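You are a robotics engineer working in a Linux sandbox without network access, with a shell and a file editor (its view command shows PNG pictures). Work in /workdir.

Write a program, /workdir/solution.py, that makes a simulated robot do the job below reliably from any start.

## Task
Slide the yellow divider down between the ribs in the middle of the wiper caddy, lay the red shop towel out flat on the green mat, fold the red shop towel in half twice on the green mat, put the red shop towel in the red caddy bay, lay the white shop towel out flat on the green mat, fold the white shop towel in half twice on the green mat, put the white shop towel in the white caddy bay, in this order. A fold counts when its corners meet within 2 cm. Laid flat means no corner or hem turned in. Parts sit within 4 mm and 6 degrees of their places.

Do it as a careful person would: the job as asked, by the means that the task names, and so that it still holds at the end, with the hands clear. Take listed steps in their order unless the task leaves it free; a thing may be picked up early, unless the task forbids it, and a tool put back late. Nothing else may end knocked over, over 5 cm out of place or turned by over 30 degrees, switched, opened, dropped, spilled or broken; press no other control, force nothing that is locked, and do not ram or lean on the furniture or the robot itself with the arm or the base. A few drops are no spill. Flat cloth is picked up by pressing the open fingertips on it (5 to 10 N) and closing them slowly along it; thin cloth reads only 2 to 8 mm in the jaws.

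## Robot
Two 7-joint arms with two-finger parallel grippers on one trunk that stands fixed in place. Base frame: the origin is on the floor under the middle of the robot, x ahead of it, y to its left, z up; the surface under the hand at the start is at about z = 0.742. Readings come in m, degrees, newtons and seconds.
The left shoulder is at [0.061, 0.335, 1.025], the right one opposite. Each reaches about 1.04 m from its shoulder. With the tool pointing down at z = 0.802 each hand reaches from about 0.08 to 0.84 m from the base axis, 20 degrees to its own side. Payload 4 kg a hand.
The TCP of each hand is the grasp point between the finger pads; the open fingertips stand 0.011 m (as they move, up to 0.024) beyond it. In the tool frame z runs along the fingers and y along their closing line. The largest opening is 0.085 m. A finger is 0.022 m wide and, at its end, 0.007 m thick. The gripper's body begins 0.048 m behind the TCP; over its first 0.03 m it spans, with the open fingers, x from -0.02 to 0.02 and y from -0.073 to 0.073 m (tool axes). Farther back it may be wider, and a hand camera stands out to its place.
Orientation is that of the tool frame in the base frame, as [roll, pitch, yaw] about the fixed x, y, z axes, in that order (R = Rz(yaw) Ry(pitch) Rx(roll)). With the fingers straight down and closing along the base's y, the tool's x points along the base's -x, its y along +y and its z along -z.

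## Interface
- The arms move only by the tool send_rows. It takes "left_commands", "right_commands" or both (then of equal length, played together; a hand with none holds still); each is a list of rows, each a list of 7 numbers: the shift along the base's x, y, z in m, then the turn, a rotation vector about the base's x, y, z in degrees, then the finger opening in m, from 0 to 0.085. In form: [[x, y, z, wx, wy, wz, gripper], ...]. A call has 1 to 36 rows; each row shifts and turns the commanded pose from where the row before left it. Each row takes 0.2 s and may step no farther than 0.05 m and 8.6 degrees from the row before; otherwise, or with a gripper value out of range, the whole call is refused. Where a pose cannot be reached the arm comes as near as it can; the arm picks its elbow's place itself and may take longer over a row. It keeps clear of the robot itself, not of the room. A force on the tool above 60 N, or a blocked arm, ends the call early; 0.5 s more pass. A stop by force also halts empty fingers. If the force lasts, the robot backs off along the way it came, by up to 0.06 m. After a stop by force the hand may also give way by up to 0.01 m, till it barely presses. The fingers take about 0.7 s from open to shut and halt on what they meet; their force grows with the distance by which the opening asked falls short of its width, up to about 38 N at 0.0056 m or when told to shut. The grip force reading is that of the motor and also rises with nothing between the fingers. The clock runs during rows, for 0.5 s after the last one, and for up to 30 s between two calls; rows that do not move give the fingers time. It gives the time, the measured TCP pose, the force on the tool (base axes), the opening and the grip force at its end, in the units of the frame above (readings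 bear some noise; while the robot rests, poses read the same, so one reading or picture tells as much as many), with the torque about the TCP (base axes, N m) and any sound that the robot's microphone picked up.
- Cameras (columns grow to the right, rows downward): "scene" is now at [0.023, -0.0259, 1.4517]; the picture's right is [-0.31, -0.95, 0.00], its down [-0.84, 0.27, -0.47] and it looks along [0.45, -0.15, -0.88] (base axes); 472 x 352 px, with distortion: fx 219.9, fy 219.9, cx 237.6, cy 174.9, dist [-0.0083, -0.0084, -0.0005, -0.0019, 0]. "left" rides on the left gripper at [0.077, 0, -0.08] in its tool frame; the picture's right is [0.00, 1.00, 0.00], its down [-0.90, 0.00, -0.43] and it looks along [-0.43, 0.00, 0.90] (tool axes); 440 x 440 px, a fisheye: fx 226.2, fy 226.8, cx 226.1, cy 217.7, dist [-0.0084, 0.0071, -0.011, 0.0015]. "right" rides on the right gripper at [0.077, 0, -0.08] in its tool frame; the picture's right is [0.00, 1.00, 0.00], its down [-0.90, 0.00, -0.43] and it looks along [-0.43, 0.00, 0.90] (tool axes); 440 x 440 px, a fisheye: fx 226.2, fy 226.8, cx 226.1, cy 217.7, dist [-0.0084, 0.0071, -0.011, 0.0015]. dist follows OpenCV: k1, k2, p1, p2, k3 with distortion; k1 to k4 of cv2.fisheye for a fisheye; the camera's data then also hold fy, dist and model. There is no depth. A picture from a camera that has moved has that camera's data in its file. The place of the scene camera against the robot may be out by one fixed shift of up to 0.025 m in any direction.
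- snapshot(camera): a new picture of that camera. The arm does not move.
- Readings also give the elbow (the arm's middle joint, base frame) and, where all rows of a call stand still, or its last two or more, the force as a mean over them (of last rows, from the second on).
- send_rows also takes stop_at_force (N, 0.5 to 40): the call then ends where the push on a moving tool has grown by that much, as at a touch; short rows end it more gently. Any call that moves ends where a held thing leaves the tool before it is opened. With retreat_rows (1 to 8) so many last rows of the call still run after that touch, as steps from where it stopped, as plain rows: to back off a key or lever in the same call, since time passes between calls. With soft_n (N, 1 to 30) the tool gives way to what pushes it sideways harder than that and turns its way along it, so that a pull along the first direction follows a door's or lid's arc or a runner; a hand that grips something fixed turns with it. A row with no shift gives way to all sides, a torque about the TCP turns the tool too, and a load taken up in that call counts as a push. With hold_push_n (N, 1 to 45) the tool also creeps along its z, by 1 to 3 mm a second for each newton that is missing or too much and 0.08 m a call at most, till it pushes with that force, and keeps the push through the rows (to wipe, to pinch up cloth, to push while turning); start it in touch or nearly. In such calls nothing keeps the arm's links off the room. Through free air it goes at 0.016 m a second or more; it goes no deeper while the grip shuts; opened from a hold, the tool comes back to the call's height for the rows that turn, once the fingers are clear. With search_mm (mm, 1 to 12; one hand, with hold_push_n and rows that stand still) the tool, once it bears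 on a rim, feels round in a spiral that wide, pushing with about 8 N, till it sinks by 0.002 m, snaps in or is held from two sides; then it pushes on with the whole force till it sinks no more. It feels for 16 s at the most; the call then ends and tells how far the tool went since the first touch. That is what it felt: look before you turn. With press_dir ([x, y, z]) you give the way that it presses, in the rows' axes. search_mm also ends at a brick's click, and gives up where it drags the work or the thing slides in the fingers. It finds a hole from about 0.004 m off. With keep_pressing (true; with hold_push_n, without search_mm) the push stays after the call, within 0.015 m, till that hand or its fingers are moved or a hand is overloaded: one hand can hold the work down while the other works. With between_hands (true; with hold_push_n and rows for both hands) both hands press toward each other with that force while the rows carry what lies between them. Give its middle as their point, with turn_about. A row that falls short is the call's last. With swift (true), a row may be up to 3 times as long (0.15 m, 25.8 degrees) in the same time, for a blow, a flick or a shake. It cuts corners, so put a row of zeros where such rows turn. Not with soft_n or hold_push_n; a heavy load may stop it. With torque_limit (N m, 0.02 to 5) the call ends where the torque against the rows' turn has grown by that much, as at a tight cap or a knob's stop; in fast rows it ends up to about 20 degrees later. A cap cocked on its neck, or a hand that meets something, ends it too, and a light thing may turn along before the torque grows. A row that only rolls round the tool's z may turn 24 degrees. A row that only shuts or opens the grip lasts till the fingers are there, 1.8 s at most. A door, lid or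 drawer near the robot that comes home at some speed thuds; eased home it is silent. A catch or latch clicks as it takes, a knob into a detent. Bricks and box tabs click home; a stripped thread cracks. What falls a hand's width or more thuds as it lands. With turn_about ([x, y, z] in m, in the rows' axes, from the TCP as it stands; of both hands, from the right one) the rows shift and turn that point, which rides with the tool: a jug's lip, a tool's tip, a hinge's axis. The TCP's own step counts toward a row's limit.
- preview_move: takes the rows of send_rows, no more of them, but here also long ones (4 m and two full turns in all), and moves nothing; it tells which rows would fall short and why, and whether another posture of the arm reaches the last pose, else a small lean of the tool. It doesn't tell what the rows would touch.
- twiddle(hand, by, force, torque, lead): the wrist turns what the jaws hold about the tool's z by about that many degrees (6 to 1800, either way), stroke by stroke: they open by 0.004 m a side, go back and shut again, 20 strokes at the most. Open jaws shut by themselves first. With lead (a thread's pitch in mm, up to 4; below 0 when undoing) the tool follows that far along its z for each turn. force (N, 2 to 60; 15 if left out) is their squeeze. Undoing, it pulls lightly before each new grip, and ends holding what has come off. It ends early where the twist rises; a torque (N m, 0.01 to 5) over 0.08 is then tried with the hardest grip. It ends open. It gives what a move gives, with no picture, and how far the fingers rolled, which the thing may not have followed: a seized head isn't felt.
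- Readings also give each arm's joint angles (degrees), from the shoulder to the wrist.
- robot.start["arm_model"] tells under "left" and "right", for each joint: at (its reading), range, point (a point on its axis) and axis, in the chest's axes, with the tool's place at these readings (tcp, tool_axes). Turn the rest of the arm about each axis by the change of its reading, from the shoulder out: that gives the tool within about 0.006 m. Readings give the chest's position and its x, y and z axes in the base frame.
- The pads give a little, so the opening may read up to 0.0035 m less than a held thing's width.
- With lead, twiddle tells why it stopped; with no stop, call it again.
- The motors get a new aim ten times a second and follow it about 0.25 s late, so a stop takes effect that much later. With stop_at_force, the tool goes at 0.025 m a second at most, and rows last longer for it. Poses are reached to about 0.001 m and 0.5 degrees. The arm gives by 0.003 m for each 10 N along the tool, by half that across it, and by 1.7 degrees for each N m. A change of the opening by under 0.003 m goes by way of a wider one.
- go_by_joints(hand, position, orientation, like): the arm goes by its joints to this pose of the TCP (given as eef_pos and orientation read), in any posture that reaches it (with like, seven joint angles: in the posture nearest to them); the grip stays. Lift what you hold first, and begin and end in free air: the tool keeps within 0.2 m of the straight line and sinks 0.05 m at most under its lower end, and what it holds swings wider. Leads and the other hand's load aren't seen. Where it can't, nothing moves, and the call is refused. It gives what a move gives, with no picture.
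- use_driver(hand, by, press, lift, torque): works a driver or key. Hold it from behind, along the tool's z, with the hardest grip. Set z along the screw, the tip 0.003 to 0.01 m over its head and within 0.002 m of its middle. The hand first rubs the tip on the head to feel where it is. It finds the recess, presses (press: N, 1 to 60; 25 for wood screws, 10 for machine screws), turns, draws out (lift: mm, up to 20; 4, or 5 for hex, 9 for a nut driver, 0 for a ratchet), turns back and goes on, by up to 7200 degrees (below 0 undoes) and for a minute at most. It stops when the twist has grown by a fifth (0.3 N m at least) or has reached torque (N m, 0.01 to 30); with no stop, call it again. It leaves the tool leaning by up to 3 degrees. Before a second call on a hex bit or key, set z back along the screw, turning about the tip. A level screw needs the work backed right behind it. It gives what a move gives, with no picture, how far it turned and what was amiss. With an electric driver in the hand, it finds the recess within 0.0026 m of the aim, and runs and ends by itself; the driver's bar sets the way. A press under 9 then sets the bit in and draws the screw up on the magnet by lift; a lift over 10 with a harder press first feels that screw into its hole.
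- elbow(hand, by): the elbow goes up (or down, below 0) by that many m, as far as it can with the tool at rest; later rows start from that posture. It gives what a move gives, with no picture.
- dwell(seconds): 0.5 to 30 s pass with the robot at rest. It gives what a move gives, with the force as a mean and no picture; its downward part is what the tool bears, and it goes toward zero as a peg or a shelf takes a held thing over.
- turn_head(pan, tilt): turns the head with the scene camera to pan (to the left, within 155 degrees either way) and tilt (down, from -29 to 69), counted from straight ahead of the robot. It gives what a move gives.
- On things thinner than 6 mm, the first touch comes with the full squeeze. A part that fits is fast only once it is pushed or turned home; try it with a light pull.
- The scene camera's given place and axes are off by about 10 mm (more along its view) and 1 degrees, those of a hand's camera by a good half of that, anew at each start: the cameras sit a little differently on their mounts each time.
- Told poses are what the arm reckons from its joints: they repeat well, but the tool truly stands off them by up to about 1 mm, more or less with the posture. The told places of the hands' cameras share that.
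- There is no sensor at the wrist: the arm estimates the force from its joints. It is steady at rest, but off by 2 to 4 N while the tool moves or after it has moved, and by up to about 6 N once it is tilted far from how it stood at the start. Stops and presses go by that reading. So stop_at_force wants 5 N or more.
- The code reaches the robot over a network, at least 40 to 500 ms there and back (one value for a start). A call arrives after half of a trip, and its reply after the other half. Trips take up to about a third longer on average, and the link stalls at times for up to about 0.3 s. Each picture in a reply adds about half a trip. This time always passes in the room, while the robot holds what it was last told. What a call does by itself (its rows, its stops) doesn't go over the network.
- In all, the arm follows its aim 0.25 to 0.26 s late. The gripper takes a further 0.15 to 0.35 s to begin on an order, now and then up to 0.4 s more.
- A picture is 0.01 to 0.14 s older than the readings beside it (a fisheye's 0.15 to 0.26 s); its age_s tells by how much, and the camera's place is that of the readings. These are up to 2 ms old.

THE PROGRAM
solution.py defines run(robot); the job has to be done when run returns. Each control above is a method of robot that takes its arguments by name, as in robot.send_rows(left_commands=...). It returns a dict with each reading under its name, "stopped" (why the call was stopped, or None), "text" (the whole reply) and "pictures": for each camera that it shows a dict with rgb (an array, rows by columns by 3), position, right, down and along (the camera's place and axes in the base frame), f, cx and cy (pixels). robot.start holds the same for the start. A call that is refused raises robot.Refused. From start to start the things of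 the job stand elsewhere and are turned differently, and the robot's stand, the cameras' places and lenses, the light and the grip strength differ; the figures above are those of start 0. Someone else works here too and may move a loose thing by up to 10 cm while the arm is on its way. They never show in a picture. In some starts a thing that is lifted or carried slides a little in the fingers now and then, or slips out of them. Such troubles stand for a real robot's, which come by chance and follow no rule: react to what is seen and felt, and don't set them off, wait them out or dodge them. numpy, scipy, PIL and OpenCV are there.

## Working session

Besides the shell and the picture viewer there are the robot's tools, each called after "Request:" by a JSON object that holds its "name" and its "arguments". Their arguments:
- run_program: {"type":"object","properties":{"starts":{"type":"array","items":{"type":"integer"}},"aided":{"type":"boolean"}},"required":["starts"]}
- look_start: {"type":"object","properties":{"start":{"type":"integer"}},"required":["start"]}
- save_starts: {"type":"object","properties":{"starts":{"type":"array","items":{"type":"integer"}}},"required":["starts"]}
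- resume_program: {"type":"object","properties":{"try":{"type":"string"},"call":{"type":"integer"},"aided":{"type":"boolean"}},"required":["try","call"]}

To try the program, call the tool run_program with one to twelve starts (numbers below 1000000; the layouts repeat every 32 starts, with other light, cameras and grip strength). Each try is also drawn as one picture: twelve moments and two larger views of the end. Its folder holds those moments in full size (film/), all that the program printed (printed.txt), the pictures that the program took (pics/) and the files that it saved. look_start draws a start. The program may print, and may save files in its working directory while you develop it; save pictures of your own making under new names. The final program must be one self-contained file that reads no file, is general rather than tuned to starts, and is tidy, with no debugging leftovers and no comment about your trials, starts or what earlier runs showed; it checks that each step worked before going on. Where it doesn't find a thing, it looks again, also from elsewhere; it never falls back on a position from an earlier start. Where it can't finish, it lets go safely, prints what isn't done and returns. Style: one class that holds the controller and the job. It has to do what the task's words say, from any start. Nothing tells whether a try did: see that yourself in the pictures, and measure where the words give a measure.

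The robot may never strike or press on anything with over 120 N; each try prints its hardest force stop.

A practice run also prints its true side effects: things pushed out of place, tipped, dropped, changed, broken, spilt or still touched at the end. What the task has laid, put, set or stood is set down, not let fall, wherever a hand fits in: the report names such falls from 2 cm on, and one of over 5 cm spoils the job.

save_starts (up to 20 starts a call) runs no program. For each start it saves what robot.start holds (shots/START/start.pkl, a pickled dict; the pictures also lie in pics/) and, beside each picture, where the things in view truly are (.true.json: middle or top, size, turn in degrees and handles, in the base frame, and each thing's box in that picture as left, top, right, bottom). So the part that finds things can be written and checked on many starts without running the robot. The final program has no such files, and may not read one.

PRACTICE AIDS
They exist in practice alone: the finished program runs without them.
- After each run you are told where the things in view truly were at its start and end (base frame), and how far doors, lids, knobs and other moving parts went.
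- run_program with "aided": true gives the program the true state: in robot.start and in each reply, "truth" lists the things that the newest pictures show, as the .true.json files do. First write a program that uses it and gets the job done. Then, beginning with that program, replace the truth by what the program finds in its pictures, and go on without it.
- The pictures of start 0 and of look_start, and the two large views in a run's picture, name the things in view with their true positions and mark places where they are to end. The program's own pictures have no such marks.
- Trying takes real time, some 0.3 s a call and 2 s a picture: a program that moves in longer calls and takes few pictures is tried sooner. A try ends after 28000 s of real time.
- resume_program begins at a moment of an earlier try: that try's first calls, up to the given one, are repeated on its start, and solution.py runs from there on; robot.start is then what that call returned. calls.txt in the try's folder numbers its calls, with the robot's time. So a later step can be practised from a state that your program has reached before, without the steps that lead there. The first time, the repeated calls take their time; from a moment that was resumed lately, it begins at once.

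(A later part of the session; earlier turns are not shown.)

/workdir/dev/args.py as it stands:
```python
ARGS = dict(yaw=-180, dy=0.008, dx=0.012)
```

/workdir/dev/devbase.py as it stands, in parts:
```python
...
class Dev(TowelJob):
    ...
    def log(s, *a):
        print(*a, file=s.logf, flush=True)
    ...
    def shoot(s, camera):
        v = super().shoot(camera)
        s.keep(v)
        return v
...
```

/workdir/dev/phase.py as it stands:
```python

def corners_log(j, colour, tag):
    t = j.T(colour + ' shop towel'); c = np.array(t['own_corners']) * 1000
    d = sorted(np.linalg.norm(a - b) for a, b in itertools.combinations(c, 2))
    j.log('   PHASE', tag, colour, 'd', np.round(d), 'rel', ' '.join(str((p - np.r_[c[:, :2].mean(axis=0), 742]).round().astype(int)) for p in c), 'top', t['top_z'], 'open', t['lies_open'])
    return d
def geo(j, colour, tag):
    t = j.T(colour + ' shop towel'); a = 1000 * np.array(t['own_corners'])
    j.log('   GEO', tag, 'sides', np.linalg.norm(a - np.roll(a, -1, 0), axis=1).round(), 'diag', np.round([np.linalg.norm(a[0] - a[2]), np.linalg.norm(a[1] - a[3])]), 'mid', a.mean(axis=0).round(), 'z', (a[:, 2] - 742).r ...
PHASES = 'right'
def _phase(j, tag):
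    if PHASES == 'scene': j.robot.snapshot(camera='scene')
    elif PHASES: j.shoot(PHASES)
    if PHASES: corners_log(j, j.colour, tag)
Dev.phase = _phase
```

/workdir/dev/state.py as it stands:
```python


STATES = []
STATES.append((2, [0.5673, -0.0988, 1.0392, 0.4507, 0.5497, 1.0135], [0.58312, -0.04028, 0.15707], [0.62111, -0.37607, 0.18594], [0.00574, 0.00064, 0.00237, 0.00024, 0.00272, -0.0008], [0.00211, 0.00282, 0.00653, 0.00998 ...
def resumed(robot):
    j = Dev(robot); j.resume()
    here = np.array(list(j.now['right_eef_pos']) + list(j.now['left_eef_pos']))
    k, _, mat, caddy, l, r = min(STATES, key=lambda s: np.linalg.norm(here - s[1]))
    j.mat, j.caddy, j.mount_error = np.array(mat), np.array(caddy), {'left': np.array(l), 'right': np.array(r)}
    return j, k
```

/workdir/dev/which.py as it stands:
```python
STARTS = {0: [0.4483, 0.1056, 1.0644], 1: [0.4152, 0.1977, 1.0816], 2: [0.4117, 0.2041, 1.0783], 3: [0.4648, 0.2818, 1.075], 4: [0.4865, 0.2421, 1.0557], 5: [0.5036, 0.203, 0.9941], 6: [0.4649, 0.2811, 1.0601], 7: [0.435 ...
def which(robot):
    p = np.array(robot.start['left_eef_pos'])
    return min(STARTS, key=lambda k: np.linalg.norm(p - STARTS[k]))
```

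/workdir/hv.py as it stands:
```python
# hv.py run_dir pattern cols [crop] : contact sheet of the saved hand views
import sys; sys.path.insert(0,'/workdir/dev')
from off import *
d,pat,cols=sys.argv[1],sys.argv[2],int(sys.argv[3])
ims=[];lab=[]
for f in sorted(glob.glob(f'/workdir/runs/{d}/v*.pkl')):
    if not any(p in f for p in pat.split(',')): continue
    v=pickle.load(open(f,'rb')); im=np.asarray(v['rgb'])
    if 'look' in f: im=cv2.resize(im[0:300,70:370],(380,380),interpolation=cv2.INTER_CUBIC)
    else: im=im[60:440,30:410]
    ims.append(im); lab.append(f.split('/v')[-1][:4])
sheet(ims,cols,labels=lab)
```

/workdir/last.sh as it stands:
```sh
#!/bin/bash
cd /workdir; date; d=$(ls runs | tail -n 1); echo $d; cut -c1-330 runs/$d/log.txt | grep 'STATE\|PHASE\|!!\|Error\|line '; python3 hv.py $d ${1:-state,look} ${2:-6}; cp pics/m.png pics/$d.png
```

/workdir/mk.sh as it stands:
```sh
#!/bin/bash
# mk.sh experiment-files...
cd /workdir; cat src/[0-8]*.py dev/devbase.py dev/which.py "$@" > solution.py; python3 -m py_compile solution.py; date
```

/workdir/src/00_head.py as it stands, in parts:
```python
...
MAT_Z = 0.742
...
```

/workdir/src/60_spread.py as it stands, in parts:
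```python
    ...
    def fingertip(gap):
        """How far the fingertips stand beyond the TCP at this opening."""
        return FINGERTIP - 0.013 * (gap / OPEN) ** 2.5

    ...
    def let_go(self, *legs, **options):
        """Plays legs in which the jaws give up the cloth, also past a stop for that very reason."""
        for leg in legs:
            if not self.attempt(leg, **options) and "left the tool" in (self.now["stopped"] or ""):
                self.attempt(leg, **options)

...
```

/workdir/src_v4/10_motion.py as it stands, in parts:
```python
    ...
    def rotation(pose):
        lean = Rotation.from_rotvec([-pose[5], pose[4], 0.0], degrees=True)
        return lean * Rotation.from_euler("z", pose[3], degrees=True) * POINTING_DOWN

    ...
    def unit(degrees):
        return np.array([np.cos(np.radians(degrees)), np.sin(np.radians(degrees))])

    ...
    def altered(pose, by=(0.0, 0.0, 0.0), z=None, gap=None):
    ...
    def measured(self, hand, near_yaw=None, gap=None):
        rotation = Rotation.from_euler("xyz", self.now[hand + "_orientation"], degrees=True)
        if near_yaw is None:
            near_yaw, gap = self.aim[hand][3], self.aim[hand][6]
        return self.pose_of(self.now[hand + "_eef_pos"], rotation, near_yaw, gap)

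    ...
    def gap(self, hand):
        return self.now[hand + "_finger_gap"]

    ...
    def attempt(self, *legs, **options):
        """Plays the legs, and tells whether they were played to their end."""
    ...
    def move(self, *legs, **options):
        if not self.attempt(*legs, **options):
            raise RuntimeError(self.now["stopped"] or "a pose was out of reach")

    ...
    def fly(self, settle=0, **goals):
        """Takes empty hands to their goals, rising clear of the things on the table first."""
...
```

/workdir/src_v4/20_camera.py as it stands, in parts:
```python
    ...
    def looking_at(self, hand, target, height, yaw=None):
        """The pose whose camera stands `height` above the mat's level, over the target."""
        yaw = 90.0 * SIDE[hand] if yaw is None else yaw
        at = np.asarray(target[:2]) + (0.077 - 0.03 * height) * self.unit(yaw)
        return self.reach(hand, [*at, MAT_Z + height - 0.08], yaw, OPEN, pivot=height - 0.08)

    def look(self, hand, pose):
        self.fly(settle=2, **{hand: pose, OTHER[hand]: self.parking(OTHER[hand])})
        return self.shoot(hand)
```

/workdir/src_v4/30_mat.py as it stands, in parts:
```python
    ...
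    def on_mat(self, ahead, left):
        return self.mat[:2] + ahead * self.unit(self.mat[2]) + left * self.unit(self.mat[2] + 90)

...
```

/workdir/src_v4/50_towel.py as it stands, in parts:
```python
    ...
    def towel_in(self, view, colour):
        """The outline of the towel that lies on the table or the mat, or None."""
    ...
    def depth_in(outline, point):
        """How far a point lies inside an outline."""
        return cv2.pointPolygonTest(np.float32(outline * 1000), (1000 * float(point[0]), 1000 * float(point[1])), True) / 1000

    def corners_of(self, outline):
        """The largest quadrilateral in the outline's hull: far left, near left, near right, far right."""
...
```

```bash
cd /workdir; cat > dev/scoop.py <<'E'

def scoop(j, hand, edge, way, yaw, gap=0.045, beyond=0.005, push=10.0, t=0.0028, step=0.005, most=14.0, advance=0.0, tip=0.007):
    heading = j.unit(way)
    inner = edge + (gap - beyond) * heading
    def pose(g, height=0.0):
        lean = min(np.degrees(np.arcsin(min(t / (g + tip), 1.0))), most)
        p = np.r_[inner + advance * (1 - g / gap) * heading, MAT_Z + 0.003 + height, yaw, -lean * heading, g]
        p[:3] -= j.rotation(p).apply([0.0, 0.0, j.fingertip(g)]) + g / 2 * np.r_[np.cos(np.radians(lean)) * heading, np.sin(np.radians(lean))]
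        p[2] += t
        return p
    j.fly(**{hand: pose(gap, 0.02)})
    j.move({hand: pose(gap), 'step': 0.007})
    gaps = np.arange(gap - step, 0.0029, -step)
    j.attempt({hand: pose(gap), 'rows': 5}, *({hand: pose(g)} for g in gaps), {hand: j.altered(pose(gaps[-1]), gap=0.0), 'rows': 3}, hold_push_n=push, press_dir=[0, 0, -1])
    a = f"{1000 * j.gap(hand):.1f}/{j.now[hand + '_grasp_force']:.0f}N"
    eased = j.altered(j.aim[hand], z=j.measured(hand)[2] + 0.001, gap=0.0)
    j.let_go({hand: eased, 'rows': 2})
    for _ in range(2):
        if j.now[hand + '_grasp_force'] < 13:
            j.attempt({hand: j.altered(eased, gap=j.gap(hand) + 0.0032)}, {hand: eased, 'rows': 3})
    j.aim[hand][6] = 0.0
    return a, pose

def trial(j, hand, edge, way, yaw, **kw):
    a, pose = scoop(j, hand, edge, way, yaw, **kw)
    b = f"{1000 * j.gap(hand):.1f}/{j.now[hand + '_grasp_force']:.0f}N"
    low = j.aim[hand].copy()
    j.attempt({hand: j.altered(low, by=np.r_[0.008 * j.unit(way), 0.03]), 'step': 0.012}, {'rows': 1})
    c = f"{1000 * j.gap(hand):.1f}/{j.now[hand + '_grasp_force']:.0f}N"
    tag = 'up'; state(j, hand, tag)
    j.log('  STATE', way, kw, a, b, c)
    j.attempt({hand: j.altered(low, by=[0, 0, 0.004]), 'step': 0.012})
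    g = kw.get('gap', 0.045)
    j.let_go({hand: pose(g + 0.01, 0.006), 'rows': 4, 'ramp': True}, {hand: pose(g + 0.01, 0.04), 'step': 0.02})
def state(j, hand, tag): j.shoot(hand)
E
cat > dev/e30.py <<'E'

def run(robot):
    j, k = resumed(robot)
    j.colour = colour = 'red'
    try:
        o = j.towel_in(j.shoot('right'), colour)
        fl, nl, nr, fr = j.corners_of(o)
        def on(p, way): return p - j.depth_in(o, p) * j.unit(way)
        spots = [(on((fr + nr) / 2, 90), 90, -180), (on((fl + nl) / 2, -90), -90, -180), (on(0.5 * fr + 0.5 * fl, 180), 180, -90), (on(0.8 * fr + 0.2 * fl, 180), 180, -90), (on(0.2 * fr + 0.8 * fl, 180), 180, -90)]
        for (edge, way, yaw), kw in zip(spots, ARGS['sets']):
            trial(j, 'right', edge, way, yaw, **kw)
        j.look('right', j.looking_at('right', j.on_mat(-0.04, 0.0), 0.3))
    except Exception:
        j.log(traceback.format_exc())
E
echo "ARGS = dict(sets=[{}]*5)" > dev/args.py; ./mk.sh dev/state.py dev/phase.py dev/scoop.py dev/e30.py dev/args.py
```

```text
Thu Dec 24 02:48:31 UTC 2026
```

Request:
{"name": "resume_program", "arguments": {"try": "042_start2", "call": 113, "aided": true}}

```text
start 2: the program ran to its end; ended at 371 s after 49 calls; force stops 0; side effects: none; picture: runs/048_start2/film.png
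truly, at the start (base frame, m): yellow divider middle [0.848, -0.038, 0.774], turned -89.0 degrees; red shop towel middle [0.525, 0.362, 0.754], its own corners [[0.45, 0.425, 0.747], [0.475, 0.34, 0.766], [0.622, 0.301, 0.741], [0.58, 0.447, 0.741]], 27% lying open; green mat top [0.583, -0.04, 0.742], turned -90.0 degrees; red caddy bay top [0.72, -0.375, 0.744], turned -90.0 degrees; white shop towel middle [0.758, 0.326, 0.751], its own corners [[0.697, 0.214, 0.742], [0.844, 0.247, 0.741], [0.828, 0.402, 0.74], [0.708, 0.394, 0.759]], 33% lying open; white caddy bay top [0.52, -0.375, 0.744], turned -90.0 degrees; wiper caddy middle [0.62, -0.375, 0.762], turned -90.0 degrees
truly, at the end (base frame, m): yellow divider middle [0.848, -0.038, 0.774], turned -89.0 degrees; red shop towel middle [0.562, -0.036, 0.746], its own corners [[0.609, 0.114, 0.744], [0.658, -0.158, 0.752], [0.644, -0.163, 0.747], [0.598, 0.108, 0.744]], 45% lying open; green mat top [0.583, -0.04, 0.742], turned -90.0 degrees; red caddy bay top [0.72, -0.375, 0.744], turned -90.0 degrees; white shop towel middle [0.758, 0.326, 0.751], its own corners [[0.701, 0.207, 0.741], [0.844, 0.247, 0.741], [0.828, 0.402, 0.74], [0.707, 0.394, 0.76]], 34% lying open; white caddy bay top [0.52, -0.375, 0.744], turned -90.0 degrees; wiper caddy middle [0.62, -0.375, 0.762], turned -90.0 degrees; divider rest middle [0.848, -0.038, 0.751], turned -89.0 degrees
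```

```bash
cd /workdir; ./last.sh state,look 3
```

```text
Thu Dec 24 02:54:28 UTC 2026
048_start2
  STATE 90 {} 1.6/42N 1.6/42N 1.6/42N
  STATE -90 {} 4.9/12N 3.6/42N 3.6/42N
  STATE 180 {} 2.0/41N 2.0/42N 2.0/42N
  STATE 180 {} 2.0/42N 2.0/42N 2.0/42N
  STATE 180 {} 7.2/23N 2.0/42N 2.0/42N
```

View /workdir/pics/m.png

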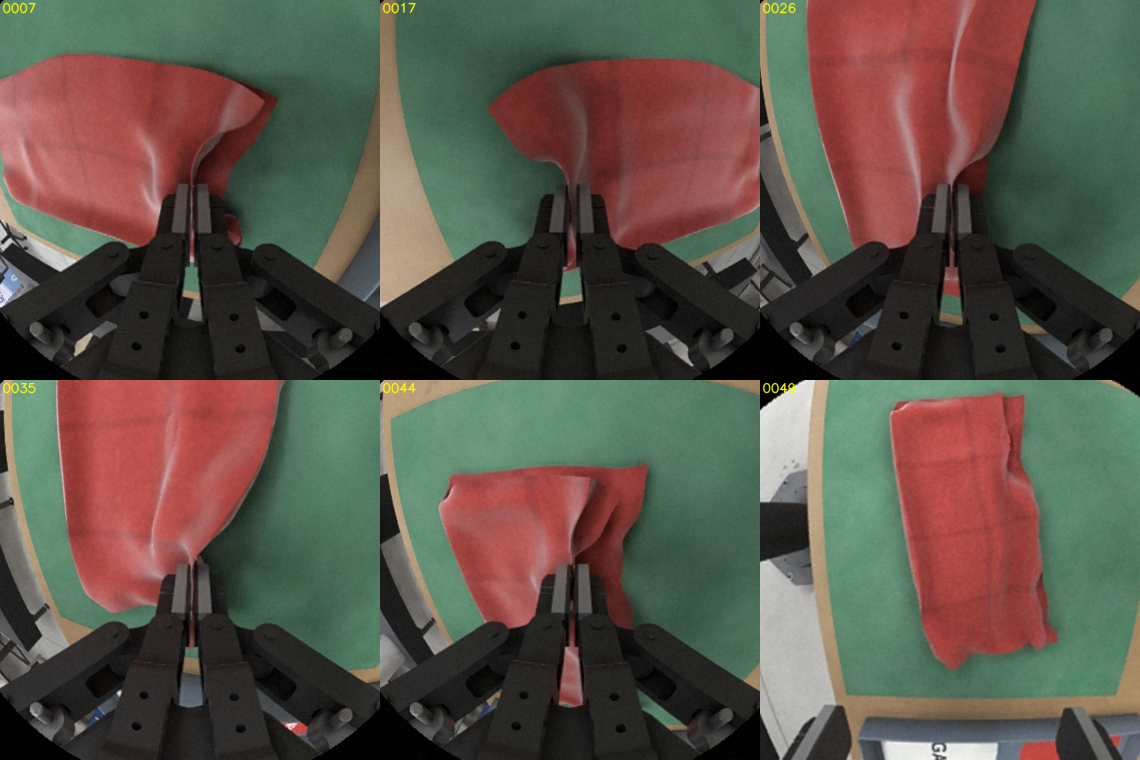

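```bash
cd /workdir; wc -l src/*.py dev/*.py | tail -70; cat src/00_head.py src/10_motion.py
```

```text
    81 src/00_head.py
   172 src/10_motion.py
   153 src/20_camera.py
    90 src/30_mat.py
   100 src/40_divider.py
   158 src/41_divider.py
    86 src/50_towel.py
   289 src/60_spread.py
   126 src/70_fold.py
     1 dev/args.py
    64 dev/b1.py
    16 dev/cam.py
    35 dev/colors.py
    87 dev/devbase.py
    16 dev/e1.py
    59 dev/e10.py
    48 dev/e11.py
    70 dev/e12.py
    33 dev/e13.py
    57 dev/e14.py
    27 dev/e15.py
    11 dev/e16.py
    11 dev/e17.py
    14 dev/e18.py
    18 dev/e19.py
    19 dev/e2.py
    18 dev/e20.py
    33 dev/e21.py
    77 dev/e22.py
    34 dev/e23.py
    29 dev/e24.py
    51 dev/e25.py
    47 dev/e26.py
    18 dev/e27.py
    41 dev/e28.py
    33 dev/e29.py
    41 dev/e3.py
    14 dev/e30.py
    21 dev/e4.py
    75 dev/e5.py
    47 dev/e6.py
    13 dev/e7.py
    28 dev/e8.py
    41 dev/e9.py
   119 dev/f2lib.py
    84 dev/lib0.py
    22 dev/off.py
     3 dev/p1.py
    15 dev/phase.py
    20 dev/reach.py
    35 dev/scoop.py
    10 dev/state.py
     4 dev/which.py
  2814 total
"""Fits the divider into the wiper caddy, then spreads, folds and stows both shop towels."""
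import itertools

import cv2
import numpy as np
from scipy.ndimage import gaussian_filter1d
from scipy.optimize import least_squares
from scipy.spatial.transform import Rotation

HANDS = ("left", "right")
SIDE = {"left": 1.0, "right": -1.0}
OTHER = {"left": "right", "right": "left"}

# The robot (m). A pose is [x, y, z, yaw, lean x, lean y, opening]: the yaw turns the hand that
# points straight down, and the lean (degrees) tips its wrist toward +x or +y.
SHOULDER = np.array([0.06, 0.33, 1.025])
WRIST_TO_TCP = 0.31
WRIST_RANGE = (0.275, 0.718)
POINTING_DOWN = Rotation.from_euler("xyz", [180, 0, 180], degrees=True)
PARKED_JOINTS = [-30.0, 21.0, 0.0, 87.0, 0.0, 72.0, 120.0]
OPEN = 0.085
FINGERTIP = 0.024
FINGER_WIDTH = 0.022

# The things (m).
MAT_Z = 0.742
TABLE_Z = MAT_Z - 0.002
TRAVEL_Z = MAT_Z + 0.13
MAT_SIZE = np.array([0.365, 0.4])
TOWEL_SIDE = 0.298
TOUCH_Z = MAT_Z + FINGERTIP + 0.003
PINCH_GAP = 0.045
TAIL = 0.014
LANDING = (30.0, 0.004)
FOLD_PUSH = 8.0
END_GAP = 0.045
END_BEYOND = 0.006
END_LEAN = 3.0
END_PUSH = 12.0
END_ASIDE = 0.068
END_DRIFT = 1.15
END_APEX = 0.085
END_TILT = 35.0
END_AIM = (-0.003, 0.01)
JOG_DEPTH = 0.01
SQUEEZE_STEP = 0.005
DIVIDER_SIZE = np.array([0.194, 0.006, 0.06])
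DIVIDER_CORNERS = np.array(list(itertools.product((-0.5, 0.5), repeat=3))) * DIVIDER_SIZE
# How freely a fit shifts (m) and turns (degrees) the divider on its length, thickness and height.
STANDING = np.array([0.03, 0.03, 0.0003, 0.2, 0.2, 10.0])
LYING = np.array([0.03, 0.001, 0.03, 0.3, 10.0, 0.3])
HELD = np.array([0.02, 0.003, 0.0001, 0.1, 0.05, 1.0])
SEATED = np.array([0.003, 0.0005, 0.02, 0.1, 3.0, 0.1])
CADDY_FLOOR_Z = TABLE_Z + 0.004
CADDY_RIM_Z = TABLE_Z + 0.045
SEATED_Z = CADDY_FLOOR_Z + DIVIDER_SIZE[2] / 2
CADDY_SIZE = np.array([0.4, 0.204])
BAY_OFFSET = 0.1
LABEL_SIZE = np.array([0.165, 0.17])

# Colours as log(R/G) and log(B/G), counted from the table top's.
TABLE_TINT = np.array([0.2, -0.28])
TINTS = (("table", (0.0, 0.0)), ("green", (-0.57, 0.04)), ("red", (0.5, 0.22)),
         ("white", (-0.18, 0.26)), ("yellow", (0.03, -0.8)), ("yellow", (-0.17, -0.27)))


class TowelJob:
    """Moves the two arms, reads their cameras and does the job step by step.

    A step that goes wrong raises RuntimeError; the caller makes the hands safe and tries again.
    """

    def __init__(self, robot):
        self.robot = robot
        self.now = robot.start
        self.aim = {hand: self.measured(hand, 0.0, OPEN) for hand in HANDS}
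        self.mount_error = {hand: np.zeros(6) for hand in HANDS}
        self.survey = []
        self.mat = None
        self.caddy = None

    # ------------------------------------------------------------------ poses

    @staticmethod
    def rotation(pose):
        lean = Rotation.from_rotvec([-pose[5], pose[4], 0.0], degrees=True)
        return lean * Rotation.from_euler("z", pose[3], degrees=True) * POINTING_DOWN

    @staticmethod
    def unit(degrees):
        return np.array([np.cos(np.radians(degrees)), np.sin(np.radians(degrees))])

    @staticmethod
    def bearing(vector):
        return float(np.degrees(np.arctan2(vector[1], vector[0])))

    @staticmethod
    def nearest_turn(angle, to, period=360.0):
        return angle + period * np.round((to - angle) / period)

    @staticmethod
    def altered(pose, by=(0.0, 0.0, 0.0), z=None, gap=None):
        pose = np.array(pose, float)
        pose[:len(by)] += by
        if z is not None:
            pose[2] = z
        if gap is not None:
            pose[6] = gap
        return pose

    def pose_of(self, at, rotation, near_yaw, gap):
        up = -rotation.apply([0.0, 0.0, 1.0])
        lean = np.degrees(np.arccos(np.clip(up[2], -1, 1))) * up[:2] / (np.hypot(*up[:2]) + 1e-12)
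        pose = np.r_[at, 0.0, lean, gap]
        yaw = (self.rotation(pose).inv() * rotation).as_rotvec(degrees=True)[2]
        pose[3] = self.nearest_turn(-yaw, near_yaw)
        return pose

    def measured(self, hand, near_yaw=None, gap=None):
        rotation = Rotation.from_euler("xyz", self.now[hand + "_orientation"], degrees=True)
        if near_yaw is None:
            near_yaw, gap = self.aim[hand][3], self.aim[hand][6]
        return self.pose_of(self.now[hand + "_eef_pos"], rotation, near_yaw, gap)

    def shortfall(self, hand, pose):
        """The shift that brings the wrist of this pose into the range that the arm serves."""
        arm = pose[:3] - self.rotation(pose).apply([0.0, 0.0, WRIST_TO_TCP]) - SHOULDER * [1.0, SIDE[hand], 1.0]
        length = np.linalg.norm(arm)
        return arm * (np.clip(length, *WRIST_RANGE) / length - 1.0)

    def overreach(self, hand, pose):
        return np.linalg.norm(self.shortfall(hand, pose))

    def within_reach(self, hand, pose):
        shift = self.shortfall(hand, pose)
        return self.altered(pose, by=shift * max(1.0 - 0.006 / (np.linalg.norm(shift) + 1e-9), 0.0))

    def reach(self, hand, at, yaw, gap, lean=(0.0, 0.0), pivot=FINGERTIP):
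        """An upright hand at `at`, leaned as far as it takes about a point `pivot` below its TCP."""
        inward = SHOULDER[:2] * [1.0, SIDE[hand]] - np.asarray(at[:2])
        inward /= np.linalg.norm(inward)
        poses = []
        for more in sorted(range(-20, 46), key=abs):
            pose = np.r_[at, yaw, lean + more * inward, gap]
            pose[:3] -= self.rotation(pose).apply([0.0, 0.0, pivot]) + [0.0, 0.0, pivot]
            if not self.overreach(hand, pose):
                return pose
            poses.append(pose)
        return min(poses, key=lambda pose: self.overreach(hand, pose))

    def gap(self, hand):
        return self.now[hand + "_finger_gap"]

    def force(self, hand):
        return np.array(self.now[hand + "_wrist_force"])

    # ------------------------------------------------------------------ moving

    def plan(self, legs):
        """Cuts legs into rows of poses. A leg holds a pose for each hand that moves, and may hold
        `step` (m a row), `rows` (the least number) and `ramp` (the opening changes gradually)."""
        hands = [hand for hand in HANDS if any(hand in leg for leg in legs)]
        tracks = {hand: [self.aim[hand]] for hand in hands}
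        for leg in legs:
            ends = {hand: (tracks[hand][-1], leg.get(hand, tracks[hand][-1])) for hand in hands}
            count = leg.get("rows", 1)
            for start, end in ends.values():
                turn = abs(end[3] - start[3]) + np.linalg.norm(end[4:6] - start[4:6])
                count = max(count, np.linalg.norm(end[:3] - start[:3]) / leg.get("step", 0.042),
                            turn / 8.2)
            count = int(np.ceil(count))
            for hand, (start, end) in ends.items():
                for pose in np.linspace(start, end, count + 1)[1:]:
                    pose = self.within_reach(hand, pose) if hand in leg else pose
                    tracks[hand].append(pose if leg.get("ramp") else self.altered(pose, gap=end[6]))
        return tracks

    def rows_of(self, track):
        return [[*map(float, end[:3] - start[:3]),
                 *map(float, (self.rotation(end) * self.rotation(start).inv()).as_rotvec(degrees=True)),
                 float(np.clip(end[6], 0.0, OPEN))] for start, end in zip(track, track[1:])]

    def attempt(self, *legs, **options):
        """Plays the legs, and tells whether they were played to their end."""
        tracks = self.plan(legs)
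        for first in range(0, len(next(iter(tracks.values()))) - 1, 36):
            parts = {hand: track[first:first + 37] for hand, track in tracks.items()}
            rows = {hand + "_commands": self.rows_of(part) for hand, part in parts.items()}
            self.now = self.robot.send_rows(**rows, **options)
            cut = bool(self.now["stopped"]) or "out of reach" in self.now["text"]
            for hand, part in parts.items():
                self.follow(hand, part, cut, "hold_push_n" in options)
            if cut:
                return False
        return True

    def follow(self, hand, track, cut, pushed):
        """Keeps the aim in step with the robot's own commanded pose."""
        if cut:
            here = np.array(self.now[hand + "_eef_pos"])
            rotation = Rotation.from_euler("xyz", self.now[hand + "_orientation"], degrees=True)
            reached = min(track, key=lambda pose: np.linalg.norm(pose[:3] - here)
                          + 0.1 * (self.rotation(pose) * rotation.inv()).magnitude())
            self.aim[hand] = self.measured(hand, reached[3], reached[6])
            return
        self.aim[hand] = track[-1].copy()
        actual = self.measured(hand)
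        if pushed:
            self.aim[hand][2] = actual[2] - 0.0003 * self.force(hand)[2]
        elif np.linalg.norm(self.force(hand)) < 3.5:
            if np.linalg.norm(actual[:3] - self.aim[hand][:3]) > 0.002:
                self.aim[hand][:3] = actual[:3]
            if np.linalg.norm(actual[3:6] - self.aim[hand][3:6]) > 0.8:
                self.aim[hand][3:6] = actual[3:6]

    def move(self, *legs, **options):
        if not self.attempt(*legs, **options):
            raise RuntimeError(self.now["stopped"] or "a pose was out of reach")

    def parking(self, hand):
        """A pose out of the other arm's way."""
        return self.reach(hand, [0.45, 0.55 * SIDE[hand], MAT_Z + 0.27], 90.0 * SIDE[hand], OPEN)

    def unwind(self, hand):
        """Parks the hand by way of its joints, which brings the arm into its roomiest posture."""
        pose = self.parking(hand)
        orientation = self.rotation(pose).as_euler("xyz", degrees=True)
        try:
            self.now = self.robot.go_by_joints(hand=hand, position=pose[:3].tolist(),
                                               orientation=orientation.tolist(), like=PARKED_JOINTS)
        except self.robot.Refused:
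            return
        self.aim[hand] = self.measured(hand, pose[3], self.aim[hand][6])

    def fly(self, settle=0, **goals):
        """Takes empty hands to their goals, rising clear of the things on the table first."""
        for last in (False, True):
            low = [hand for hand in goals if self.aim[hand][2] < TRAVEL_Z - 0.01]
            legs = [{hand: self.altered(self.aim[hand], z=TRAVEL_Z) for hand in low}] if low else []
            legs.append({hand: self.altered(goal, z=max(goal[2], TRAVEL_Z)) for hand, goal in goals.items()})
            if any(goal[2] < TRAVEL_Z for goal in goals.values()):
                legs.append({**goals, "step": 0.03})
            if settle:
                legs.append({**goals, "rows": settle})
            if self.attempt(*legs):
                return
            if last or self.now["stopped"]:
                raise RuntimeError(self.now["stopped"] or "a pose was out of reach")
            self.attempt({hand: self.altered(self.aim[hand], z=max(self.aim[hand][2], TRAVEL_Z + 0.08))
                          for hand in goals})
            for hand in goals:
                self.unwind(hand)
```

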